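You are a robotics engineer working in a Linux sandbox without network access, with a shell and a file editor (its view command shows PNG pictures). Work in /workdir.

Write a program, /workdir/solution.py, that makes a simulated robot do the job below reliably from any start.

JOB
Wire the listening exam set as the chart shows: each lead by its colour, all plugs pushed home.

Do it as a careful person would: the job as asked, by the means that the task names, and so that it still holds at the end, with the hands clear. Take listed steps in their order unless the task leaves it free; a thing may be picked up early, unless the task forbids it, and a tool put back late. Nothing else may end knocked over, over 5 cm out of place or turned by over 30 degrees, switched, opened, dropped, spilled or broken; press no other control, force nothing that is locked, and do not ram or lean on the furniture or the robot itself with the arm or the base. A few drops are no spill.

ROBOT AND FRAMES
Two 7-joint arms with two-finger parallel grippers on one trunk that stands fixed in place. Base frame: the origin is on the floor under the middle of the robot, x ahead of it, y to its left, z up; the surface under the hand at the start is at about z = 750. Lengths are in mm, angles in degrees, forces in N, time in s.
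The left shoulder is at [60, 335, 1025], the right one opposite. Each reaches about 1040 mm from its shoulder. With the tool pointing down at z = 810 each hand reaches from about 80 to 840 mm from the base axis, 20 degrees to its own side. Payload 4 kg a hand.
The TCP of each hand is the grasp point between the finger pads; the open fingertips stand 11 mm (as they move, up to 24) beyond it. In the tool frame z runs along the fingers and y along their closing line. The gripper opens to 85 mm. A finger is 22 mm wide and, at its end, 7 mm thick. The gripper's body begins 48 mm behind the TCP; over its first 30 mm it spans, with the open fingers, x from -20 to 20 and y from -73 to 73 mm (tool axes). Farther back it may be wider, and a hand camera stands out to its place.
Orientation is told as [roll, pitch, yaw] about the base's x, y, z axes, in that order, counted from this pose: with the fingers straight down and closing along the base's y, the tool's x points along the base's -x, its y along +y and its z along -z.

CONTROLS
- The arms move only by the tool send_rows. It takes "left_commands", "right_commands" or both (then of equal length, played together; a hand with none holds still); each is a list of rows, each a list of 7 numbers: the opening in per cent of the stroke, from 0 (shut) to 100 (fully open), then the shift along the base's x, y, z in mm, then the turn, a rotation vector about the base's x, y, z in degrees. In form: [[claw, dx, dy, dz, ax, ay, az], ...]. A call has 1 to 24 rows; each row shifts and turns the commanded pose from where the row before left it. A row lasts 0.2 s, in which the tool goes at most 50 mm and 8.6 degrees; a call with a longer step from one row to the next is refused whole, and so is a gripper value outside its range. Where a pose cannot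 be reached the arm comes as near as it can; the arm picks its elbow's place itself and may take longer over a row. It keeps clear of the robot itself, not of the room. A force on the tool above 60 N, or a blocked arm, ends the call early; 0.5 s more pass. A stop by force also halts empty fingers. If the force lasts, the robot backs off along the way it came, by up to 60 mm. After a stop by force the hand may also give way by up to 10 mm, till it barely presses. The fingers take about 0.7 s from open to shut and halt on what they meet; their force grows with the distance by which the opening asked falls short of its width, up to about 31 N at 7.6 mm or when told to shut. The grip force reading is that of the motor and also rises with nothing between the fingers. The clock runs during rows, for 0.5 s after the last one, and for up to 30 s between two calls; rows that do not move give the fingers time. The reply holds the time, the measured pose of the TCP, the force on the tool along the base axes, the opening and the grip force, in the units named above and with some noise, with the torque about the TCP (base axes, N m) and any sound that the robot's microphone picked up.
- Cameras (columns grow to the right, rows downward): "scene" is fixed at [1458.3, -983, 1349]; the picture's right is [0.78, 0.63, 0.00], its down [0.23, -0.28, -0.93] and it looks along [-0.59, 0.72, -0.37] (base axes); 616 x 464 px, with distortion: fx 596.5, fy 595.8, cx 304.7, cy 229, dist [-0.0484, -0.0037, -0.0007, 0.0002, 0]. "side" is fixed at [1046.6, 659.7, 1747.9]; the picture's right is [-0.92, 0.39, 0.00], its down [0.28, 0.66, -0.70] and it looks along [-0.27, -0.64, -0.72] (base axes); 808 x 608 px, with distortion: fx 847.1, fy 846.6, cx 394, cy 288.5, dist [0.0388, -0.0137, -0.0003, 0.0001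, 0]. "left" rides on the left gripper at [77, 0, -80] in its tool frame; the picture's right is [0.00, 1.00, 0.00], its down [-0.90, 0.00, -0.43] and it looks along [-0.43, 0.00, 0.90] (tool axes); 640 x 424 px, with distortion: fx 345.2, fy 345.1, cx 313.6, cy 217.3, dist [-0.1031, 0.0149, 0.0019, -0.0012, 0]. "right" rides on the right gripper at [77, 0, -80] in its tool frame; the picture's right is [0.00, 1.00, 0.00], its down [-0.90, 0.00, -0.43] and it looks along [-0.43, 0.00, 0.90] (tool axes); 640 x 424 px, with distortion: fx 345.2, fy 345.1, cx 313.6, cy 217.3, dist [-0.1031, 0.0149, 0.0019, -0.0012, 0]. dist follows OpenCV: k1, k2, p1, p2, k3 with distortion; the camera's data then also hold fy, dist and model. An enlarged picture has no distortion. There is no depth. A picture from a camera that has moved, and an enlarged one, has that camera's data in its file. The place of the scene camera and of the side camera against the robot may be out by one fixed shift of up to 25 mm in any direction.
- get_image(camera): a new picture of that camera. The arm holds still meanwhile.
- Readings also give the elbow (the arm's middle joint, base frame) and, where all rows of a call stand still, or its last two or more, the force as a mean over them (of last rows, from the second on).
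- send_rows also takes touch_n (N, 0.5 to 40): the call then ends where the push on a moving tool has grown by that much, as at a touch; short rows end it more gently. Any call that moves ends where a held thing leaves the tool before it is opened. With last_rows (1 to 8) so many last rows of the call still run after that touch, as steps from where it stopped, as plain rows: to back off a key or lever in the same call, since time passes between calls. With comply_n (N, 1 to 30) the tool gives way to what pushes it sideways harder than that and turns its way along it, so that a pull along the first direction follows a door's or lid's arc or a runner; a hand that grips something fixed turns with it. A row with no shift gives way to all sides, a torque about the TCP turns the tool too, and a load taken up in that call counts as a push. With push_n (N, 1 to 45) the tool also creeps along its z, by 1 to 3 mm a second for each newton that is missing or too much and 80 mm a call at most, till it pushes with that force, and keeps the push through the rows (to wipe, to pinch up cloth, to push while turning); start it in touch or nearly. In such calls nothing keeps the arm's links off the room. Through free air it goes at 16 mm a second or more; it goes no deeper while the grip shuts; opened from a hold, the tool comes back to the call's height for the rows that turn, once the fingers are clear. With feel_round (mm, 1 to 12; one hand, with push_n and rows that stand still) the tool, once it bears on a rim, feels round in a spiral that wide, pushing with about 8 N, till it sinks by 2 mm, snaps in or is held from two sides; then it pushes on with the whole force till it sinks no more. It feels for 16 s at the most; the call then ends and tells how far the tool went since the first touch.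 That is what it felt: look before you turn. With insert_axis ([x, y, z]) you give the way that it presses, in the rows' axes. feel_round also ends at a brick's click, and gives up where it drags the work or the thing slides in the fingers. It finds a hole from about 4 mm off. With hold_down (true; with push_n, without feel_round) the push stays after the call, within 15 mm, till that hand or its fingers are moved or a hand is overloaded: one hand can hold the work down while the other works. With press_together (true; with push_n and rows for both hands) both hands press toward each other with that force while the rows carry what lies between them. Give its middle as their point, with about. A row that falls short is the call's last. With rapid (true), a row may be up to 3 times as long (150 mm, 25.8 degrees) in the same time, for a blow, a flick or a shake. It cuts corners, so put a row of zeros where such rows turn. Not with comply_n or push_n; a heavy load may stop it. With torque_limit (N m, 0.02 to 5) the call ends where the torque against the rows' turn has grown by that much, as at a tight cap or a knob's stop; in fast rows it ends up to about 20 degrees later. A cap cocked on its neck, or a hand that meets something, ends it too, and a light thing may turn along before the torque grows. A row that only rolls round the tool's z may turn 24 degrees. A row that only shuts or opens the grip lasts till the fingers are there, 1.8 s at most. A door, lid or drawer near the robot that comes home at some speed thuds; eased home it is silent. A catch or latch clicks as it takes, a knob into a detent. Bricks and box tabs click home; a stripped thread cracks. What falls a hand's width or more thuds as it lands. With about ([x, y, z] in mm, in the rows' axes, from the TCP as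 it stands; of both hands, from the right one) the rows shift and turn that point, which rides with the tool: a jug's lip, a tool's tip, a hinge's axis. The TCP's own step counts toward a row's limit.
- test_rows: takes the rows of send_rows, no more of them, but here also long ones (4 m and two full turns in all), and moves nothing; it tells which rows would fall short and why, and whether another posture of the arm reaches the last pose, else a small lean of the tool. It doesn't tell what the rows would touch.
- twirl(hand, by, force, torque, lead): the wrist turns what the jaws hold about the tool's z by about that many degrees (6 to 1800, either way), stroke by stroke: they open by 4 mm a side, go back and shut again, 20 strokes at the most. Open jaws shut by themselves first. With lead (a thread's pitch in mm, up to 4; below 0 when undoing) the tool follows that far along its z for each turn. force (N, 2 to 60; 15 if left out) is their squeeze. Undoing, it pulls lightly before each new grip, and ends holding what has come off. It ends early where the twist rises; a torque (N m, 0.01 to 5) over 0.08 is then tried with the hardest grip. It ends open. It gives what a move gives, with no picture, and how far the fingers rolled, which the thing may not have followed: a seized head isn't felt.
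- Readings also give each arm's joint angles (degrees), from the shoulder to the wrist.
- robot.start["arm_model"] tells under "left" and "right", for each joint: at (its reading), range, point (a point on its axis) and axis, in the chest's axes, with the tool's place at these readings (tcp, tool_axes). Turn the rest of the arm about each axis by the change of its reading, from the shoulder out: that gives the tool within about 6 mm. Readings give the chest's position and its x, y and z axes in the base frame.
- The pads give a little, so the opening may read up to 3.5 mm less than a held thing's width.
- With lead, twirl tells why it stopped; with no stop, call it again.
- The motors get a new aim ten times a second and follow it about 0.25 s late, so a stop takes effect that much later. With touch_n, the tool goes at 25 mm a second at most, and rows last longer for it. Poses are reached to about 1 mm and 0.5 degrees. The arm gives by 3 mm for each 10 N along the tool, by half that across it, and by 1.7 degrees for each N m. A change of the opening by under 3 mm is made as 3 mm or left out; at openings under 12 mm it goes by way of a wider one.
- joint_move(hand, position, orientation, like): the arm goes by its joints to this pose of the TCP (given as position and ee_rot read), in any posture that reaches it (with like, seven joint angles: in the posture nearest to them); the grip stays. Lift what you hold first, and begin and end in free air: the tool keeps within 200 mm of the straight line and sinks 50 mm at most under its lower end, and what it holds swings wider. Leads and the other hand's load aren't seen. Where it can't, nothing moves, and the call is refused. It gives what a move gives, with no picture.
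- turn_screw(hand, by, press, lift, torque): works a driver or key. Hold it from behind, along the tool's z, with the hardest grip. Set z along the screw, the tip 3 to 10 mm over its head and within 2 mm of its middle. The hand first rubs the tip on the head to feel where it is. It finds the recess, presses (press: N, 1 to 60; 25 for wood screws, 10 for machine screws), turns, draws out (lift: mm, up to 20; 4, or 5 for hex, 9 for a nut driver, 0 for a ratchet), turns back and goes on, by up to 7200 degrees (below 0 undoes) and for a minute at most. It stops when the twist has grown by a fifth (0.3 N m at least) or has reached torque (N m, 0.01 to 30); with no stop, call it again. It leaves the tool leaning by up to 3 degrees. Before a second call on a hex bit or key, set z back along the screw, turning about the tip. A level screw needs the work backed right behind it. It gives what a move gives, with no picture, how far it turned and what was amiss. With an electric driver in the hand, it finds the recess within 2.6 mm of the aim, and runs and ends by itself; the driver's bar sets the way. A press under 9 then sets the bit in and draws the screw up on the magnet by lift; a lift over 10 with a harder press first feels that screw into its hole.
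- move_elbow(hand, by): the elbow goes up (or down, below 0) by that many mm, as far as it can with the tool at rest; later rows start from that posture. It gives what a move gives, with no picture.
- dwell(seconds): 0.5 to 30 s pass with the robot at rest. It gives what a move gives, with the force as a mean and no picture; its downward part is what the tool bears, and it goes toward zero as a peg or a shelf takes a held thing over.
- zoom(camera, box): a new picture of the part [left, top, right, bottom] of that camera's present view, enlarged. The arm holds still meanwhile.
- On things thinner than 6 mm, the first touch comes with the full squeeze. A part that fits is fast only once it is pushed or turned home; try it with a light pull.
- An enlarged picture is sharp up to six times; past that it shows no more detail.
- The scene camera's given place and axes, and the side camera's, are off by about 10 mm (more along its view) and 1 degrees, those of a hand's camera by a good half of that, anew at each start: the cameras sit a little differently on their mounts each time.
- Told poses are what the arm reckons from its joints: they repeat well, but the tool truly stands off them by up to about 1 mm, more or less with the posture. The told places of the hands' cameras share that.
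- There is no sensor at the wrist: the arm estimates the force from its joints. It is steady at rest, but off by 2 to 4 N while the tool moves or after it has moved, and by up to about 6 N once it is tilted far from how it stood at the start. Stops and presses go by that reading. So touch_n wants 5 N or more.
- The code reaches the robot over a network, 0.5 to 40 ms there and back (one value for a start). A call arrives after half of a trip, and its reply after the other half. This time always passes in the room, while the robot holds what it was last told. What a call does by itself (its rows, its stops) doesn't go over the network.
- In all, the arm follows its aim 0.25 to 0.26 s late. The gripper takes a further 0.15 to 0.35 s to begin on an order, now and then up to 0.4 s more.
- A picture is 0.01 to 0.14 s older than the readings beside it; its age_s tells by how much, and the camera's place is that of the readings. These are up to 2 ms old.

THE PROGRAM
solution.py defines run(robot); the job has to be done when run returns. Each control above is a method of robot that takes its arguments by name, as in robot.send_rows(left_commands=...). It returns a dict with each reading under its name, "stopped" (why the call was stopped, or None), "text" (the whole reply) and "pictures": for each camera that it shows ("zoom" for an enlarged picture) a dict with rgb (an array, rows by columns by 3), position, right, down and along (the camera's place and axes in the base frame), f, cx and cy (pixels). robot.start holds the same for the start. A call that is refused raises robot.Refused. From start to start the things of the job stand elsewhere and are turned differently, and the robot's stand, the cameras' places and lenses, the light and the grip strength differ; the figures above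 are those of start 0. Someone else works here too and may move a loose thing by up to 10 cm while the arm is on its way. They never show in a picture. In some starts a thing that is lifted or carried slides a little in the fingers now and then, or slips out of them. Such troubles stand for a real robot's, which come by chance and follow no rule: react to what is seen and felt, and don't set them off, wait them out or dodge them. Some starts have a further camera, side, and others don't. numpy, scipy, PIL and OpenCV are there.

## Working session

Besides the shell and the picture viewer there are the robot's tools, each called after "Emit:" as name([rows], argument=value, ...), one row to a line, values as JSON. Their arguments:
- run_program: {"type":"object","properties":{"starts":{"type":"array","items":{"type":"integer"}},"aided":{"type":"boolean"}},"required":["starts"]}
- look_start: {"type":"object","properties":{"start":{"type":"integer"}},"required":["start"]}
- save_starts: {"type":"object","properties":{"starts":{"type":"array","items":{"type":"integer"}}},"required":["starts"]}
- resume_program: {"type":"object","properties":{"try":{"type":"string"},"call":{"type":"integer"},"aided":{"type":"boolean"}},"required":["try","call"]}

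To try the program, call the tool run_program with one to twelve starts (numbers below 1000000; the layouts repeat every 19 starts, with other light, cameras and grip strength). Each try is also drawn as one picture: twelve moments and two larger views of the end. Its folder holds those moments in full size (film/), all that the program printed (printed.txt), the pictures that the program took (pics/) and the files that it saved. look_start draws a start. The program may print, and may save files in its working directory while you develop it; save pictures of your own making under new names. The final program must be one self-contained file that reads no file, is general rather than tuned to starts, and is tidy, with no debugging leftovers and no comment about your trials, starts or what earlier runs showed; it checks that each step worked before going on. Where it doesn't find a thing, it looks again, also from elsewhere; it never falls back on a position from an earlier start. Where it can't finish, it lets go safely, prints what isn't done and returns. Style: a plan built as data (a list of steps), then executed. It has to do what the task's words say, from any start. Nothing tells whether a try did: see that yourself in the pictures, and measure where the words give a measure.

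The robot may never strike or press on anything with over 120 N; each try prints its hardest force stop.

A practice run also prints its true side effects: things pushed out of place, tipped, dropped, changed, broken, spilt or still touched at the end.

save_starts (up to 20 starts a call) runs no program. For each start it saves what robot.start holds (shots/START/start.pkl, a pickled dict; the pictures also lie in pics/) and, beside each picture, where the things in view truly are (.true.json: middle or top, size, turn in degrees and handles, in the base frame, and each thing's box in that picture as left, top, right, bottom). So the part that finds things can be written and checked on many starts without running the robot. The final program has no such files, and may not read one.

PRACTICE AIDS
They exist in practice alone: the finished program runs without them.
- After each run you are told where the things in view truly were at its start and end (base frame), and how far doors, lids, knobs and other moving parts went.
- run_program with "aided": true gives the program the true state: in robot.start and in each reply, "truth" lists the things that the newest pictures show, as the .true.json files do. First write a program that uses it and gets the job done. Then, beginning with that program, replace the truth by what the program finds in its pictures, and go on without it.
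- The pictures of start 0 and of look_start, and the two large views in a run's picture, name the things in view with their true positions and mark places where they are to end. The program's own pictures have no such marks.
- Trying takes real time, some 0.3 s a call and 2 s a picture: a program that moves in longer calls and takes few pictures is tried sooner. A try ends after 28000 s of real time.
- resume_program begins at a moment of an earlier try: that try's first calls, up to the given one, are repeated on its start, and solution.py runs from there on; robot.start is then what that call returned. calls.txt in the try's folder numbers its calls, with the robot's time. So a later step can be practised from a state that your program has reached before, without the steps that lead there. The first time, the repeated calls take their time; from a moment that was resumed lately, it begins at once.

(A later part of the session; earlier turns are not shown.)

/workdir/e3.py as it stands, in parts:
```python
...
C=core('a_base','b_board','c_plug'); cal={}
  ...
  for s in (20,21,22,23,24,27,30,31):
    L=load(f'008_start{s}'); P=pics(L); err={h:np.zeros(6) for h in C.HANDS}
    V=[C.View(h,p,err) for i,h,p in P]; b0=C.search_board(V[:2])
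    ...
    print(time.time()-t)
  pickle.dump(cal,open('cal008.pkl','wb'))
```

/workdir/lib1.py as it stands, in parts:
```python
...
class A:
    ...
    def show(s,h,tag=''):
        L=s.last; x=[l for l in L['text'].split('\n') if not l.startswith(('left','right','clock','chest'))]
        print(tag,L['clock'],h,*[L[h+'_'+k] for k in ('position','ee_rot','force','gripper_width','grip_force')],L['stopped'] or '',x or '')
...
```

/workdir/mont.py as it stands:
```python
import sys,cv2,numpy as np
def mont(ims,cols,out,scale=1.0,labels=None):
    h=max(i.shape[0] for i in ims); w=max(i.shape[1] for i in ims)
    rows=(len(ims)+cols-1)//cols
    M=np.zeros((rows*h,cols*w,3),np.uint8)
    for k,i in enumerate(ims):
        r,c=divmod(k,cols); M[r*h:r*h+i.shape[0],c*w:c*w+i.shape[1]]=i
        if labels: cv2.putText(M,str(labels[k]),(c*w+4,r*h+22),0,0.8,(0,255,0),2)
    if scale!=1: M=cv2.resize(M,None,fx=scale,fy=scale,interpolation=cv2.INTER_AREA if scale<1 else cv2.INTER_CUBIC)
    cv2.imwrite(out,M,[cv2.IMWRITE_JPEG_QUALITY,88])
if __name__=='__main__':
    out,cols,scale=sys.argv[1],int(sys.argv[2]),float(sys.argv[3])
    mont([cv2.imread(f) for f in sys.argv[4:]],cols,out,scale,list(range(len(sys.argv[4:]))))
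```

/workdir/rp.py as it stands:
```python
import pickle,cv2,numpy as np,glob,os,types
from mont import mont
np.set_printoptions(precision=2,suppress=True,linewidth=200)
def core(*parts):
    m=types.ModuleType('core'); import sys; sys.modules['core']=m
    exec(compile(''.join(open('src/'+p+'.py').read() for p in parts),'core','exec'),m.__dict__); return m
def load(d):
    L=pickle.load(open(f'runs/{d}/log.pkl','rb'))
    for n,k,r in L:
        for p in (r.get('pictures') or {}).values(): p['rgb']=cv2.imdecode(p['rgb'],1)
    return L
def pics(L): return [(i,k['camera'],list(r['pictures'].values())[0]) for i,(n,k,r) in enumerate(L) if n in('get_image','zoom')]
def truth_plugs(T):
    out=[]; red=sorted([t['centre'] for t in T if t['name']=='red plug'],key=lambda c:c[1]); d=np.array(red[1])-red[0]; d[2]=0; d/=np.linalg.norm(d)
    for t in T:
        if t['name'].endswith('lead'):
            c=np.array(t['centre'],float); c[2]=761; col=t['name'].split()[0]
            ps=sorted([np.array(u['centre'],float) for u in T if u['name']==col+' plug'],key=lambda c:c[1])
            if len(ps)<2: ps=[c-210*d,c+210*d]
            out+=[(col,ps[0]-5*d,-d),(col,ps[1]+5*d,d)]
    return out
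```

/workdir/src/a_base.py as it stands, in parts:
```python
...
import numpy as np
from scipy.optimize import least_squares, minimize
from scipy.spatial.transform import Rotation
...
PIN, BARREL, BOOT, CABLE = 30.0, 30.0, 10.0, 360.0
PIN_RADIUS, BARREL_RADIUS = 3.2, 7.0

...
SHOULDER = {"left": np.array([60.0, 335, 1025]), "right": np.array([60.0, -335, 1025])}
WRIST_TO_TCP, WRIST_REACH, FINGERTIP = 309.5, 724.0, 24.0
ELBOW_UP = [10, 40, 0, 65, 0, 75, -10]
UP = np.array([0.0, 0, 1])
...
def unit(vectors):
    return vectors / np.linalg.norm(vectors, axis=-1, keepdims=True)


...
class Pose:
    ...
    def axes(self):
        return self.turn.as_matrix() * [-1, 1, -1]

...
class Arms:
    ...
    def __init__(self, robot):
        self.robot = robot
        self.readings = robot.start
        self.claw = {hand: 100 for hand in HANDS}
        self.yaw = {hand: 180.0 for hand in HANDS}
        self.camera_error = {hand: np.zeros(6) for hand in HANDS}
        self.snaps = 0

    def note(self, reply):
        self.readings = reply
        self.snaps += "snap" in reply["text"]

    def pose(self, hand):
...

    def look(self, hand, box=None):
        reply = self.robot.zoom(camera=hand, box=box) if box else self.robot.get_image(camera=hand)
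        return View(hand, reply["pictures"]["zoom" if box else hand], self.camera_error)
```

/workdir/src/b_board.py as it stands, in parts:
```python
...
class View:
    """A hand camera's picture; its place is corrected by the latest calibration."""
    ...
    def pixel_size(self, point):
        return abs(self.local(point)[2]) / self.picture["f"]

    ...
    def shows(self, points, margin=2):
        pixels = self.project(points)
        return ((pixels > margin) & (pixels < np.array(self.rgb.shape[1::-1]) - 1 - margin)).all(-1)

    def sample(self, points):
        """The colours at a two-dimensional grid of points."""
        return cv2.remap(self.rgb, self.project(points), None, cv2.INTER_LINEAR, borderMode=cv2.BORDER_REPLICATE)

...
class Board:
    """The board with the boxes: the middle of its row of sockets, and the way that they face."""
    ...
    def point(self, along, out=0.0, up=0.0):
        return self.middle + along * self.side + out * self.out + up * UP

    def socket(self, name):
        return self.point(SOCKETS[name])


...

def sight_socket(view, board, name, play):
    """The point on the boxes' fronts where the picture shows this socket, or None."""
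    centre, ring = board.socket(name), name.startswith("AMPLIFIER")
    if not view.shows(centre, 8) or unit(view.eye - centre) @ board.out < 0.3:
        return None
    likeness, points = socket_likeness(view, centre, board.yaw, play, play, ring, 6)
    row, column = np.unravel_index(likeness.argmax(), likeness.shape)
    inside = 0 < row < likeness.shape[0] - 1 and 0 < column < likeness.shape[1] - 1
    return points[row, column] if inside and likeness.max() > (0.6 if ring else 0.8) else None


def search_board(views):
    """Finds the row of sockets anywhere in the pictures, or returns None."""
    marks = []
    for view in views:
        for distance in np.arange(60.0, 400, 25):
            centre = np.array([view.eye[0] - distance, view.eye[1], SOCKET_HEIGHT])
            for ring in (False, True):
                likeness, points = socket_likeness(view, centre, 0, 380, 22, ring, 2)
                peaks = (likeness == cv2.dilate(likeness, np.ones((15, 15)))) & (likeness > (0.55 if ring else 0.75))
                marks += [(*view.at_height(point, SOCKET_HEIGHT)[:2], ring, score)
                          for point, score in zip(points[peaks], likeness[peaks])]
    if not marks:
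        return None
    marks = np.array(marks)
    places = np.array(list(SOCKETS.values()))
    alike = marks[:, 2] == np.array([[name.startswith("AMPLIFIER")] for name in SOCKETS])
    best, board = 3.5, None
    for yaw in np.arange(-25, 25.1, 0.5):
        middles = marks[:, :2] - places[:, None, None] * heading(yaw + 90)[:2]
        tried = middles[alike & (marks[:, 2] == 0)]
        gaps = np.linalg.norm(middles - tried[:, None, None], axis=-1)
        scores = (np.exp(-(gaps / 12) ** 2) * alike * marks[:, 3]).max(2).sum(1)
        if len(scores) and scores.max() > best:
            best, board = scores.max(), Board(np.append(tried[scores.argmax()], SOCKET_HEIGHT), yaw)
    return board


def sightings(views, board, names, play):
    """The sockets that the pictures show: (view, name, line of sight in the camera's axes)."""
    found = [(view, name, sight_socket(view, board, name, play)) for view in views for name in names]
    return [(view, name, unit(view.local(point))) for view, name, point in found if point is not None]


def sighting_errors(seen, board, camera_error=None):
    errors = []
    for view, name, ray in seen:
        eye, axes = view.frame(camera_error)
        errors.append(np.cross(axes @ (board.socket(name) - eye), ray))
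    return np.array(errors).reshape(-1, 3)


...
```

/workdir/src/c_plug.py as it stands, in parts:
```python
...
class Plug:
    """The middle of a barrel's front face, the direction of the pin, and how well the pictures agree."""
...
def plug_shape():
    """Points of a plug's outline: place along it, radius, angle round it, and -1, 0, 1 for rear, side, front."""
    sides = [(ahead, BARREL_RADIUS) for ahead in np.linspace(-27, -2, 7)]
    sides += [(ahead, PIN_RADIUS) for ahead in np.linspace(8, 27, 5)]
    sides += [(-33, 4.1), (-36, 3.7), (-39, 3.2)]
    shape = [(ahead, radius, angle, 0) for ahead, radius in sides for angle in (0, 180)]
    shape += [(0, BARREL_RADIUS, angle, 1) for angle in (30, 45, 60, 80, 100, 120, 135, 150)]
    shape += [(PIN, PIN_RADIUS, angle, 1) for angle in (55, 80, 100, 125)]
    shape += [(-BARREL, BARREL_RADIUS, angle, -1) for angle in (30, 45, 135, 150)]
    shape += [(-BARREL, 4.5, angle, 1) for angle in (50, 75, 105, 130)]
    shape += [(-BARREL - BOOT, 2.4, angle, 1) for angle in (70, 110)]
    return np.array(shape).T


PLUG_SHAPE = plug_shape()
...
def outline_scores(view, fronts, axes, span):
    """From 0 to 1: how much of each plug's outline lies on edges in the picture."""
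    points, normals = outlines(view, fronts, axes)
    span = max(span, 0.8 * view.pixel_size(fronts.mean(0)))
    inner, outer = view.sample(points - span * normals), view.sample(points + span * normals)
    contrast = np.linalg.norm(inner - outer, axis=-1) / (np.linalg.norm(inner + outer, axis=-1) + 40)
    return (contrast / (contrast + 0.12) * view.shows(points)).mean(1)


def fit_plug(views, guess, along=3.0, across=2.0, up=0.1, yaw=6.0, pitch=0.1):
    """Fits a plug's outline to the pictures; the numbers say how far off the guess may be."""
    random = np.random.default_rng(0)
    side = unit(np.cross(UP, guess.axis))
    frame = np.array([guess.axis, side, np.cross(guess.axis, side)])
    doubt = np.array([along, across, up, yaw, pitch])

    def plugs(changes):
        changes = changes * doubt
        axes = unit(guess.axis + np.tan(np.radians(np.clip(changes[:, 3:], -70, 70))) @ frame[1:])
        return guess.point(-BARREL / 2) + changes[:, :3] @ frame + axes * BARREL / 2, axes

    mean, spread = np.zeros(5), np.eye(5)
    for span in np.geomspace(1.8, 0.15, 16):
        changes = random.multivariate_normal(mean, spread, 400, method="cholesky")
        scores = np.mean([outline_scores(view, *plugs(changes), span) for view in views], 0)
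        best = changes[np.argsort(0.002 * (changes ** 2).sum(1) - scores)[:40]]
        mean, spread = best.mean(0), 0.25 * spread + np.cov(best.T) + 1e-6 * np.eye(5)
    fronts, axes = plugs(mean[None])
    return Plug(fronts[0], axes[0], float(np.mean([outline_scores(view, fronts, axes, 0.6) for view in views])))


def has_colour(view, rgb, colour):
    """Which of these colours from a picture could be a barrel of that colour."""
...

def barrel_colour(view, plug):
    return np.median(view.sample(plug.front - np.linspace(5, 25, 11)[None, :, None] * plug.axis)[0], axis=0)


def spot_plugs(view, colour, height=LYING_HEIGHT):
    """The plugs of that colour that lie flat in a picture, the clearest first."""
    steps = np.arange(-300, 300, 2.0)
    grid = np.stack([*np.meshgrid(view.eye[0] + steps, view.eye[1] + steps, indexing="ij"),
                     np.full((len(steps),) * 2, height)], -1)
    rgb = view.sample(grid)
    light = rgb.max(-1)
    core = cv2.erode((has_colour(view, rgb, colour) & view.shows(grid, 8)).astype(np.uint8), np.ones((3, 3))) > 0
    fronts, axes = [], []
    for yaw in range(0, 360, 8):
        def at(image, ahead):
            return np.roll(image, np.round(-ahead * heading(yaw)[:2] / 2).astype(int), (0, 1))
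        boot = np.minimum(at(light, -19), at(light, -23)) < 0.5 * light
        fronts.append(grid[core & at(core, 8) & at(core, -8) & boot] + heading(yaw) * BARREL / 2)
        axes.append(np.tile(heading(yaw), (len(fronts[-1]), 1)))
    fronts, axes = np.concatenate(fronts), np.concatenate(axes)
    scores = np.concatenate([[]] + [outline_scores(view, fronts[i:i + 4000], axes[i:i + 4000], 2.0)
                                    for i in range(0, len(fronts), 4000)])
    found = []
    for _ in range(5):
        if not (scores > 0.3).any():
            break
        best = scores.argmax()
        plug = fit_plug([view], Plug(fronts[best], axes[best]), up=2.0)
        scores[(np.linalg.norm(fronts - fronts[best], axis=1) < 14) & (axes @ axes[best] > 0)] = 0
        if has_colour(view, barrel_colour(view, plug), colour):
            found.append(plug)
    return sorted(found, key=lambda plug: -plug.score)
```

View /workdir/view/a.jpg

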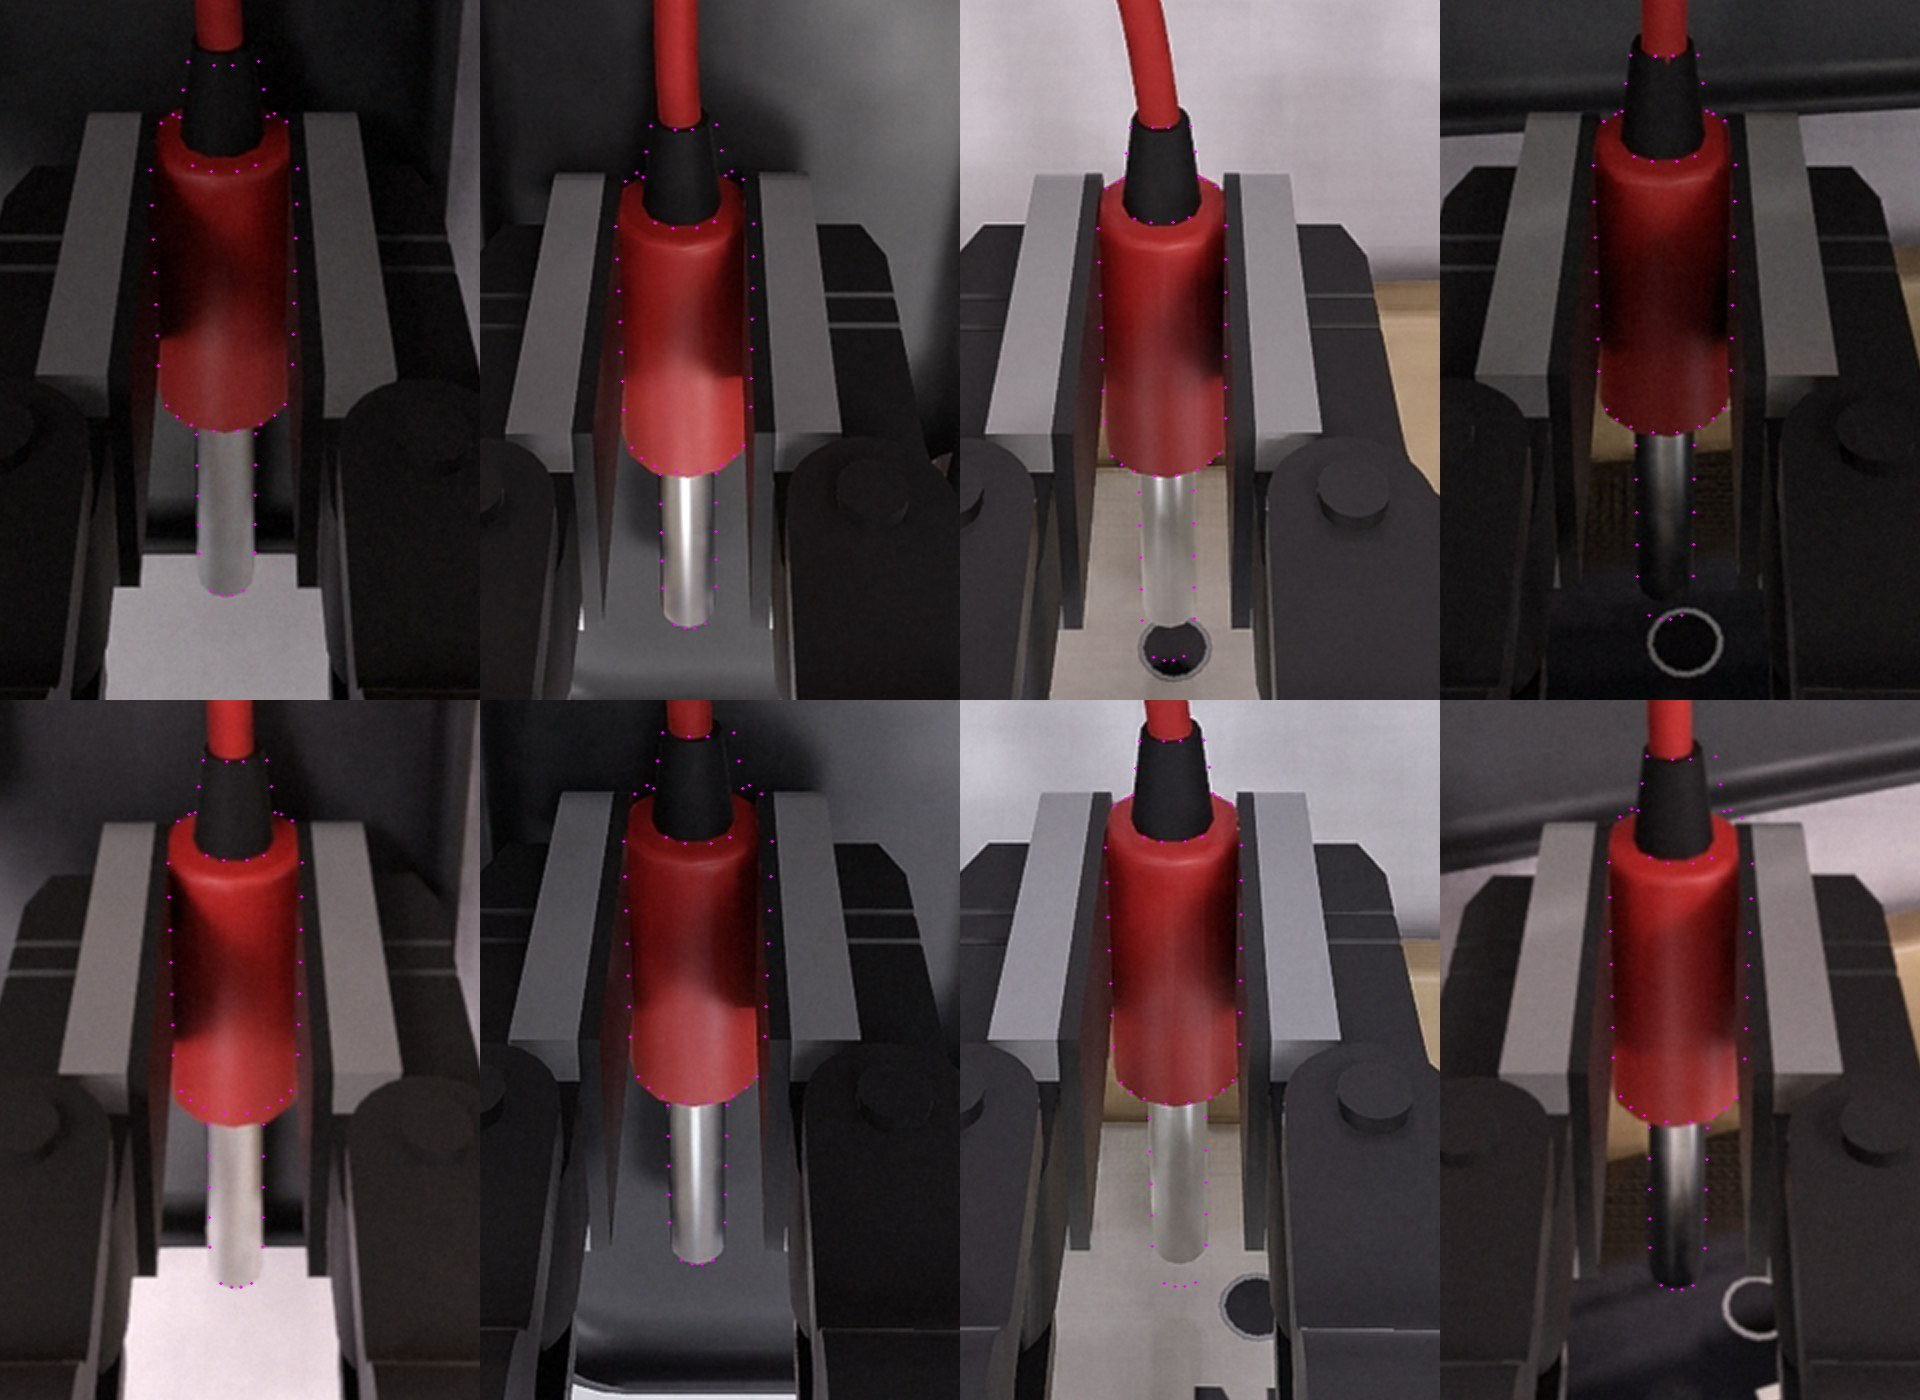

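```bash
cd /workdir && cat > e5.py <<'EOF'
from e3 import *
cal=pickle.load(open('cal008.pkl','rb')); acc=[]
for s in cal:
    L=load(f'008_start{s}'); P=pics(L); V=[C.View(h,p,cal[s][2]) for i,h,p in P]
    for v in V[2:14]:
        for c,f,d in truth_plugs(L[0][2]['truth']):
            if c in('yellow','white','grey') and v.shows(np.array([f+35*d,f-50*d]),5).all() and abs(C.unit(f-10*d-v.eye)@d)<0.22 and v.pixel_size(f)<0.62:
                p=C.fit_plug([v],C.Plug(f,d),yaw=2)
                if p.score<0.55: continue
                ac=C.unit(np.cross(p.axis,p.front-v.eye)); S,T=np.meshgrid(np.arange(-55,40,1/16),np.arange(-10,10,1/16))
                im=v.sample(p.front+S[...,None]*p.axis+T[...,None]*ac).mean(2); acc.append(im/im[120:200,500:800].mean())
print(len(acc)); m=np.mean(acc,0); m=(m+m[::-1])/2
im=cv2.cvtColor(np.clip(m*200,0,255).astype('u1'),cv2.COLOR_GRAY2BGR)
for x in range(-55,40,5): cv2.line(im,((x+55)*16,0),((x+55)*16,30),(0,255,0),1); cv2.putText(im,str(x),((x+55)*16,45),0,.5,(0,255,0))
cv2.imwrite('view/a.jpg',im)
def peaks(g,x):
    g=np.abs(cv2.GaussianBlur(np.gradient(g)[None],(0,0),3)[0]); i=[k for k in range(1,len(g)-1) if g[k]>g[k-1] and g[k]>=g[k+1] and g[k]>.2*g.max()]; return x[i]
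S=np.arange(-55,40,1/16); T=np.arange(-10,10,1/16)
for t in (0,2,5,6): print('t',t,peaks(m[int((t+10)*16)-4:int((t+10)*16)+4].mean(0),S))
for s in (-48,-28,-15,-3,10,25): print('s',s,peaks(m[:,int((s+55)*16)-8:int((s+55)*16)+8].mean(1),T))
EOF
python e5.py
```

```text
43
t 0 [-40.12 -30.69   0.25  30.    34.81]
t 2 [-40.06 -30.69  29.56  34.81]
t 5 [-30.38   0.56  34.75]
t 6 [-30.06   0.5   34.75]
s -48 [-2.06  2.  ]
s -28 [-7.06  7.  ]
s -15 [-7.12  7.06]
s -3 [-7.12  7.06]
s 10 [-2.5   2.44]
s 25 [-2.31  2.25]
```

View /workdir/view/a.jpg

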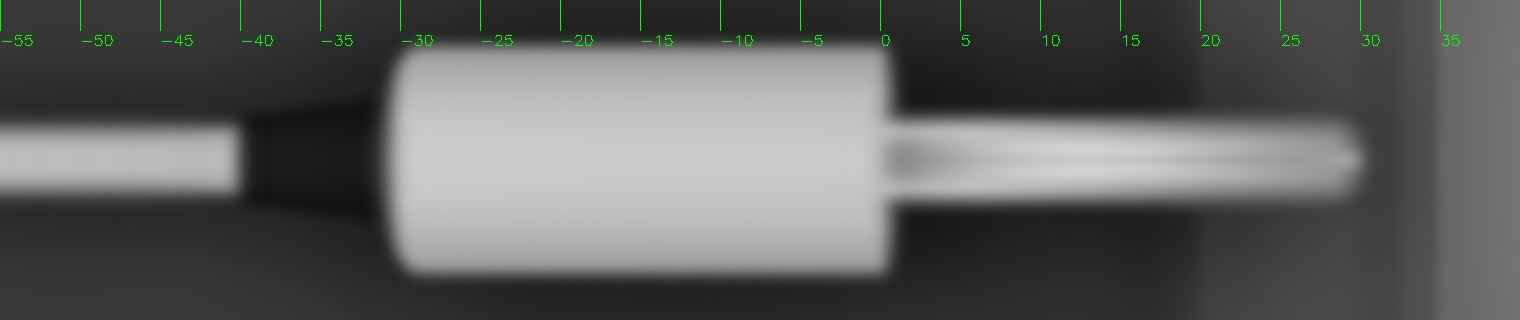

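```bash
cd /workdir && python - <<'EOF'
s=open('src/c_plug.py').read()
s=s.replace("sides += [(-33, 4.1), (-36, 3.7), (-39, 3.2)]","sides += [(-33, 3.6), (-36, 3.25), (-39, 2.9)]")
s=s.replace("(PIN, PIN_RADIUS, angle, 1)","(PIN - 1.7, PIN_RADIUS, angle, 1)")
s=s.replace("(-BARREL, BARREL_RADIUS, angle, -1)","(1 - BARREL, BARREL_RADIUS, angle, -1)")
s=s.replace("(-BARREL, 4.5, angle, 1)","(-BARREL, 3.95, angle, 1)").replace("(-BARREL - BOOT, 2.4, angle, 1) for angle in (70, 110)","(-BARREL - BOOT, 2.0, angle, 1) for angle in (60, 90, 120)")
open('src/c_plug.py','w').write(s)
s=open('src/a_base.py').read()
s=s.replace("PIN_RADIUS, BARREL_RADIUS = 3.2, 7.0","PIN_RADIUS, BARREL_RADIUS = 3.0, 6.9")
open('src/a_base.py','w').write(s)
s=open('e4.py').read(); s="from e3 import *\ncal=pickle.load(open('cal008.pkl','rb'))\n"+s[s.index('ims=[]'):]
open('e4.py','w').write(s)
EOF
python e4.py
```

```text
21 shut left [-18.71   0.44  17.74] [-0.04 -0.64] 0.66
21 shut right [-19.42   0.76  18.85] [ 0.57 -0.44] 0.62
21 front A right [-21.31  -2.02  19.48] [ 0.6  -0.94] 0.62
21 front a1 left [-20.44   0.95  17.89] [-0.19 -1.41] 0.66
22 shut left [-20.42   1.27  18.05] [ 0.1  -1.51] 0.61
22 shut right [-22.32   1.75  17.5 ] [ 0.32 -0.13] 0.66
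22 front A right [-20.73   1.46  18.47] [ 0.54 -0.73] 0.64
22 front a1 left [-21.1    0.29  18.34] [ 0.1  -1.96] 0.65
23 shut left [-19.54  -0.24  18.65] [-0.47 -1.23] 0.67
23 shut right [-21.43  -0.9   19.21] [-0.03 -0.06] 0.6
23 front A right [-23.07   0.65  19.42] [0.18 0.1 ] 0.62
23 front a1 left [-18.48   0.73  18.16] [-0.11 -0.91] 0.66
24 shut left [-21.59   0.39  17.87] [-0.11 -0.83] 0.67
24 shut right [-22.6    0.87  18.81] [-0.13  0.41] 0.64
24 front A right [-22.6   -0.89  21.55] [-3.63 -1.67] 0.59
24 front a1 left [-22.3   -0.85  18.24] [-0.25 -1.26] 0.69
```

View /workdir/view/a.jpg

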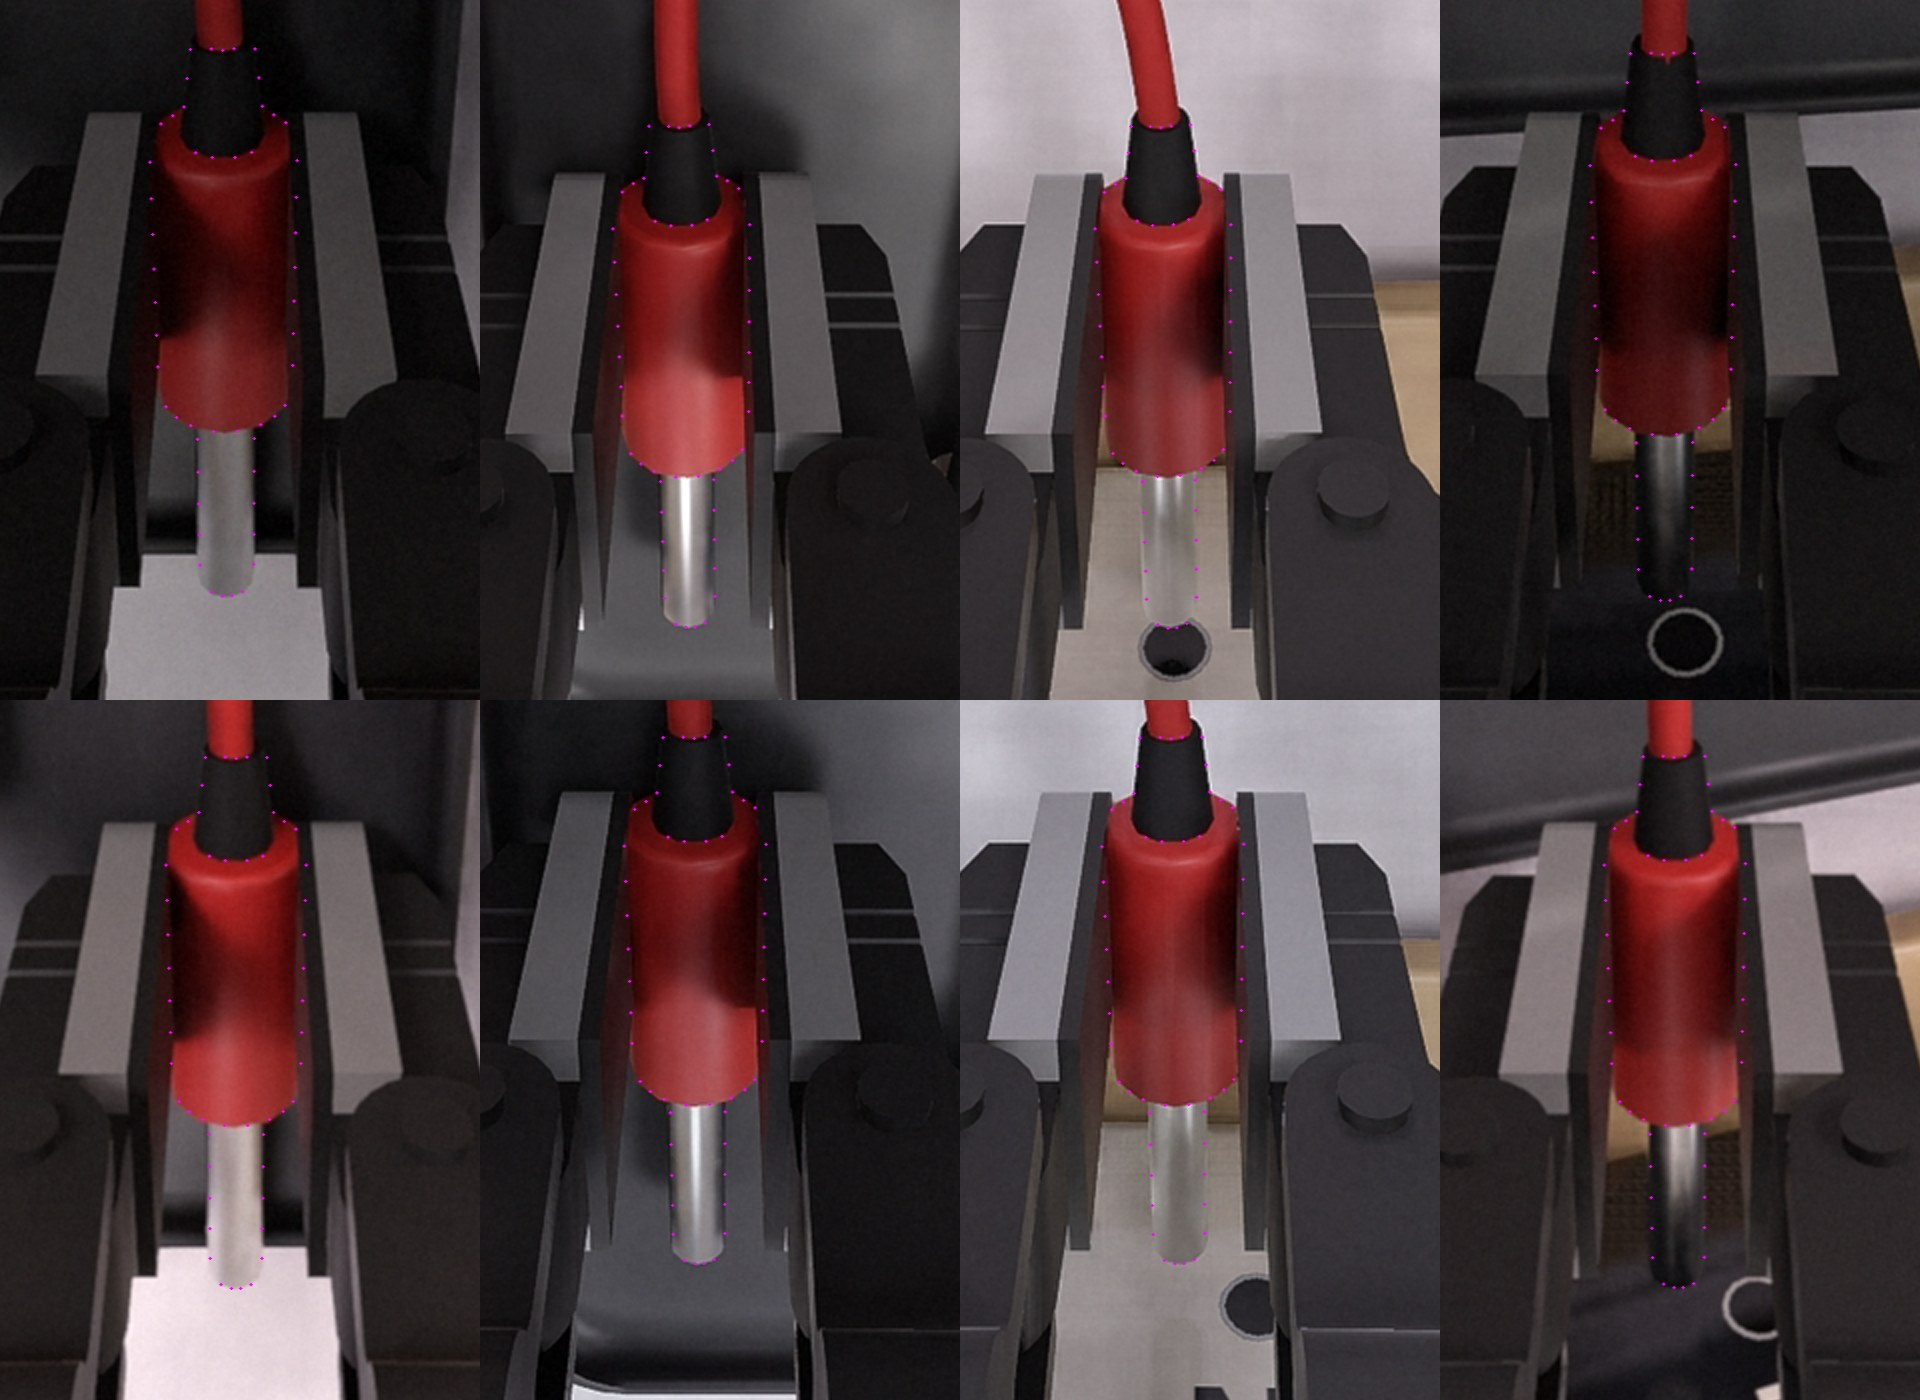

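```bash
cd /workdir && python - <<'EOF'
from rp import *
L=load('008_start22')
for i,(n,k,r) in enumerate(L[:22]):
    p=list((r.get('pictures') or {}).values())
    print(i,n,r['clock'],r['left_position'],r['right_position'],r['right_ee_rot'],p[0].get('age_s') if p else '')
print(L[5][2]['text'][:700])
print([k for k in L[5][2]])
EOF
```

```text
0 start 0.0 [440.3, 131.9, 1104.2] [443.2, -315.5, 1062.9] [0.1, -0.2, -0.1] 0.116
1 send_rows 1.0 [440.5, 132.2, 1110.3] [443.3, -315.9, 1110.2] [0.1, -0.3, -0.1] 
2 joint_move 9.0 [440.5, 132.2, 1110.1] [600.0, -300.3, 1059.6] [0.0, -0.1, -180.0] 
3 joint_move 16.9 [599.6, 300.1, 1060.0] [600.0, -300.2, 1059.6] [0.0, -0.1, -180.0] 
4 send_rows 18.8 [720.4, 199.4, 920.4] [719.8, -199.5, 920.6] [0.0, -0.1, -179.9] Traceback (most recent call last):
  File "<stdin>", line 5, in <module>
KeyError: 'clock'
```

```bash
cd /workdir && python - <<'EOF'
from rp import *
L=load('008_start22')
r=L[5][2]; print([k for k in r]); print(r['text'][:300]); print({k:v for k,v in r['pictures']['left'].items() if k!='rgb'})
from scipy.spatial.transform import Rotation as Rot
for i,(n,k,r) in enumerate(L):
    if n=='send_rows': st=r
    if n in('get_image','zoom'):
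        h=k['camera']; p=list(r['pictures'].values())[0]; R=Rot.from_euler('xyz',st[h+'_ee_rot'],degrees=True).as_matrix()*[-1,1,-1]
        print(i,h,(np.array(p['position'])-st[h+'_position'])@R,p.get('age_s'),end=' | ')
EOF
```

```text
['stopped', 'text', 'taken', 'truth', 'pictures']
taken
{'position': array([796.9, 199.6, 999.3]), 'right': array([-0., -1.,  0.]), 'down': array([-0.9 ,  0.  ,  0.43]), 'along': array([-0.43, -0.  , -0.9 ]), 'f': 345.2, 'cx': 313.6, 'cy': 217.3, 'fy': 345.1, 'dist': array([-0.1 ,  0.01,  0.  , -0.  ,  0.  ]), 'model': 'radial', 'age_s': 0.107}
5 left [ 76.64  -0.33 -78.77] 0.107 | 6 right [ 78.76   0.94 -79.84] 0.116 | 8 left [ 76.46  -0.3  -79.73] 0.108 | 9 right [ 78.38   1.52 -80.14] 0.107 | 11 left [ 76.09  -0.1  -79.4 ] 0.1 | 12 right [ 77.22   1.12 -79.59] 0.118 | 14 left [ 76.22   0.27 -79.2 ] 0.101 | 15 right [ 77.59   1.93 -80.1 ] 0.12 | 17 left [ 76.94  -0.58 -79.23] 0.112 | 18 right [ 79.05  -0.71 -80.26] 0.097 | 20 left [ 76.87  -0.64 -78.93] 0.113 | 21 right [ 78.99  -0.36 -80.04] 0.121 | 23 left [ 76.46  -0.21 -79.03] 0.098 | 24 right [ 78.79   0.79 -80.31] 0.106 | 26 left [ 76.38   0.45 -79.08] 0.124 | 27 right [ 75.92   1.47 -80.3 ] 0.099 | 29 left [ 76.9    0.74 -79.3 ] 0.115 | 30 right [ 76.05   1.41 -80.03] 0.124 | 32 left [ 76.91   0.44 -79.1 ] 0.1 | 33 right [ 75.95   1.41 -80.03] 0.109 | 
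```

```bash
cd /workdir/src && python - <<'EOF'
s=open('a_base.py').read()
s=s.replace("309.5, 724.0, 24.0","309.5, 729.0, 24.0").replace("from scipy.optimize import least_squares, minimize","from scipy.optimize import least_squares")
s=s.replace('''        self.snaps = 0

    def note(self, reply):
        self.readings = reply
''','''        self.snaps = 0
        self.settled = False

    def note(self, reply):
        self.readings, self.settled = reply, False
''')
s=s.replace('''    def look(self, hand, box=None):
''','''    def settle(self):
        if not self.settled:
            self.note(self.robot.dwell(seconds=0.5))
            self.settled = True

    def look(self, hand, box=None):
        self.settle()
''')
open('a_base.py','w').write(s)

s=open('b_board.py').read()
i=s.index('def sight_socket('); j=s.index('def search_board(')
s=s[:i]+'''def sight_socket(view, board, name, play):
    """The point on the boxes' fronts where the picture shows this socket's rim, or None."""
    centre = board.socket(name)
    if not view.shows(centre, -10) or unit(view.eye - centre) @ board.out < 0.3:
        return None
    angles = np.linspace(0, 2 * np.pi, 24, endpoint=False)[:, None]
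    spokes = np.cos(angles) * board.side + np.sin(angles) * UP
    span = max(0.9, 2.2 * view.pixel_size(centre))
    for reach in (play, 0.8):
        steps = np.linspace(-reach, reach, 17 if reach < 1 else int(5 * reach) + 1)
        tried = (centre + steps[:, None, None] * board.side + steps[:, None] * UP).reshape(-1, 1, 3)
        hole, rim, around = (view.sample(tried + (4.35 + shift) * spokes).mean(2) for shift in (-span, 0, span))
        step = rim - (np.maximum(hole, around) if name.startswith("AMPLIFIER") else hole)
        contrast = step / (rim + hole + 10)
        scores = (np.tanh(contrast / (0.1 if name.startswith("AMPLIFIER") else 0.25)) * view.shows(tried + 4.35 * spokes)).mean(1)
        centre = tried[scores.argmax(), 0]
    sight_socket.score = scores.max()
    return centre if scores.max() > 0.45 else None


'''+s[j:]
s+='''
def track_board(views, board, names, play):
    """The board's place after a small shift, from the free sockets that the pictures show."""
    def shifted(x):
        return Board(board.middle + [x[0], x[1], 0], board.yaw + x[2])

    seen = sightings(views, board, names, play)
    fit = least_squares(lambda x: np.append(sighting_errors(seen, shifted(x)), x * [0.05, 0.05, 0.3]),
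                        np.zeros(3), loss="soft_l1").x
    errors = np.linalg.norm(sighting_errors(seen, shifted(fit)), axis=1)
    return shifted(fit), {name for (_, name, _), error in zip(seen, errors) if error < 2.5}

'''
open('b_board.py','w').write(s)

s=open('c_plug.py').read()
s=s.replace('''    return (contrast / (contrast + 0.12) * view.shows(points)).mean(1)
''','''    return np.average(contrast / (contrast + 0.12) * view.shows(points), 1, 1 + 0.6 * abs(PLUG_SHAPE[3]))
''')
s=s.replace('''def fit_plug(views, guess, along=3.0, across=2.0, up=0.1, yaw=6.0, pitch=0.1):
    """Fits a plug's outline to the pictures; the numbers say how far off the guess may be."""
    random = np.random.default_rng(0)
    side = unit(np.cross(UP, guess.axis))
''','''def fit_plug(view, guess, along=3.0, across=2.0, up=2.0, yaw=6.0, pitch=3.0, upright=UP):
    """Fits a plug's outline to a picture; the numbers say how far off the guess may be."""
    random = np.random.default_rng(0)
    side = unit(np.cross(upright, guess.axis))
''')
s=s.replace("scores = np.mean([outline_scores(view, *plugs(changes), span) for view in views], 0)","scores = outline_scores(view, *plugs(changes), span)")
s=s.replace("float(np.mean([outline_scores(view, fronts, axes, 0.6) for view in views])))","float(outline_scores(view, fronts, axes, 0.6)[0]))")
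s=s.replace('''def barrel_colour(view, plug):
    return np.median(view.sample(plug.front - np.linspace(5, 25, 11)[None, :, None] * plug.axis)[0], axis=0)
''','''def looks_right(view, plug, colour):
    """Whether a fitted plug has that colour, and a black boot between its barrel and its cable."""
    toward = unit(view.eye - plug.front)
    near = unit(toward - (toward @ plug.axis) * plug.axis)

    def colours(places, radius):
        return view.sample(np.array([[plug.point(ahead) + radius * near for ahead in places]]))[0]

    barrel = np.median(colours(np.linspace(-26, -4, 12), BARREL_RADIUS), axis=0)
    boot, cable = colours((-35, -37, -38.5), 3).max(1).min(), colours((-42, -44, -46), 2).max()
    return bool(has_colour(view, barrel, colour)) and boot < 0.55 * min(barrel.max(), cable)
''')
s=s.replace('''        plug = fit_plug([view], Plug(fronts[best], axes[best]), up=2.0)
''','''        plug = fit_plug(view, Plug(fronts[best], axes[best]))
''').replace('''        if has_colour(view, barrel_colour(view, plug), colour):
            found.append(plug)''','''        if plug.score > 0.42 and looks_right(view, plug, colour):
            found.append(plug)''')
open('c_plug.py','w').write(s)
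EOF
cd .. && cat > e6.py <<'EOF'
from e3 import *
cal=pickle.load(open('cal008.pkl','rb'))
for s in (20,22,30):
    L=load(f'008_start{s}'); P=pics(L); m,yaw,err=cal[s]; V=[C.View(h,p,err) for i,h,p in P]; b=C.Board(m,yaw)
    o={0:[],1:[]}; f={0:[],1:[]}
    for v in V[:14]:
        for n in C.SOCKETS:
            C.sight_socket.score=None; p=C.sight_socket(v,b,n,8)
            if C.sight_socket.score is None: continue
            k=int(n[0]=='A'); (o if p is not None and np.linalg.norm(p-b.socket(n))<3.5 else f)[k].append(round(float(C.sight_socket.score),2))
    for k in (0,1): print(s,k,'ok',len(o[k]),np.percentile(o[k],[0,10,50]),'bad',sorted(f[k])[-6:],len(f[k]))
    T=truth_plugs(L[0][2]['truth'])
    for v in (V[0],V[14],V[17]):
        o=[]
        for col in C.CHART:
            for p in C.spot_plugs(v,col):
                c,f,d=min(T,key=lambda t:np.linalg.norm(t[1]-p.front)); e=p.front-f
                o.append(f'{col[:4]} {p.score:.2f} '+('' if c==col and np.linalg.norm(e)<10 and d@p.axis>.9 else 'X'))
        print('  ','|'.join(o))
for s in (21,22,23,24):
    o=[]
    for l in pickle.load(open(f'runs/007_start{s}/log.pkl','rb')):
        if l['tag'].startswith('front'):
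            v=C.View(l['cam'],l['pic'],cal[s][2]); b=C.Board(*cal[s][:2]); n='DESK A' if l['tag'][-1]=='A' else 'AMPLIFIER 1'; C.sight_socket.score=0
            p=C.sight_socket(v,b,n,7); o.append((n[-1],round(float(C.sight_socket.score),2),None if p is None else p-b.socket(n)))
    print(s,o)
EOF
python e6.py
```

```text
20 0 ok 30 [0.75 0.89 0.95] bad [0.48, 0.96, 0.97, 0.98, 0.98, 0.99] 10
20 1 ok 34 [0.49 0.6  0.84] bad [0.65, 0.69, 0.73, 0.76, 0.9, 0.91] 18
   grey 0.47 X|red 0.59 |red 0.43 X|yell 0.63 |gree 0.56 |blue 0.56 |whit 0.62 |whit 0.43 X
   grey 0.63 |grey 0.44 X|red 0.62 |yell 0.68 |yell 0.45 X|yell 0.45 X|gree 0.56 |blue 0.61 |blue 0.61 |whit 0.69 |whit 0.46 X
   grey 0.68 |red 0.66 |yell 0.72 |yell 0.49 X|gree 0.65 |blue 0.66 |whit 0.73 |whit 0.42 X
22 0 ok 18 [0.5  0.79 0.87] bad [0.98, 0.98, 0.99, 0.99, 0.99, 1.0] 22
22 1 ok 16 [0.45 0.49 0.65] bad [0.98, 0.98, 0.99, 0.99, 0.99, 1.0] 33
   grey 0.61 |red 0.58 |gree 0.56 |whit 0.60 
   grey 0.64 |red 0.59 |yell 0.67 |yell 0.43 X|gree 0.54 |blue 0.61 |blue 0.60 |whit 0.69 
   grey 0.69 |grey 0.44 X|red 0.69 |yell 0.73 |gree 0.66 |blue 0.67 |whit 0.71 
30 0 ok 25 [0.8  0.88 0.94] bad [0.96, 0.96, 0.96, 0.97, 0.97, 0.98] 14
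30 1 ok 37 [0.47 0.65 0.84] bad [0.5, 0.74, 0.75, 0.78, 0.82, 0.99] 15
   grey 0.64 |red 0.60 |yell 0.65 |gree 0.59 |gree 0.55 |blue 0.63 |whit 0.64 
   grey 0.66 |grey 0.42 X|red 0.62 |yell 0.69 |gree 0.57 |blue 0.62 |blue 0.62 |whit 0.71 |whit 0.45 X|whit 0.43 X
   grey 0.70 |grey 0.47 X|red 0.66 |yell 0.70 |yell 0.45 X|gree 0.66 |blue 0.66 |whit 0.67 
21 [('A', 0.83, array([-0.02,  3.2 , -0.5 ])), ('1', 1.0, array([ 0. , -0.3,  0.8]))]
22 [('A', 0.73, array([ 0.02, -2.4 , -2.2 ])), ('1', 0.12, None)]
23 [('A', 0.73, array([0. , 0.3, 1.8])), ('1', 0.31, None)]
24 [('A', 0.31, None), ('1', 0.17, None)]
```

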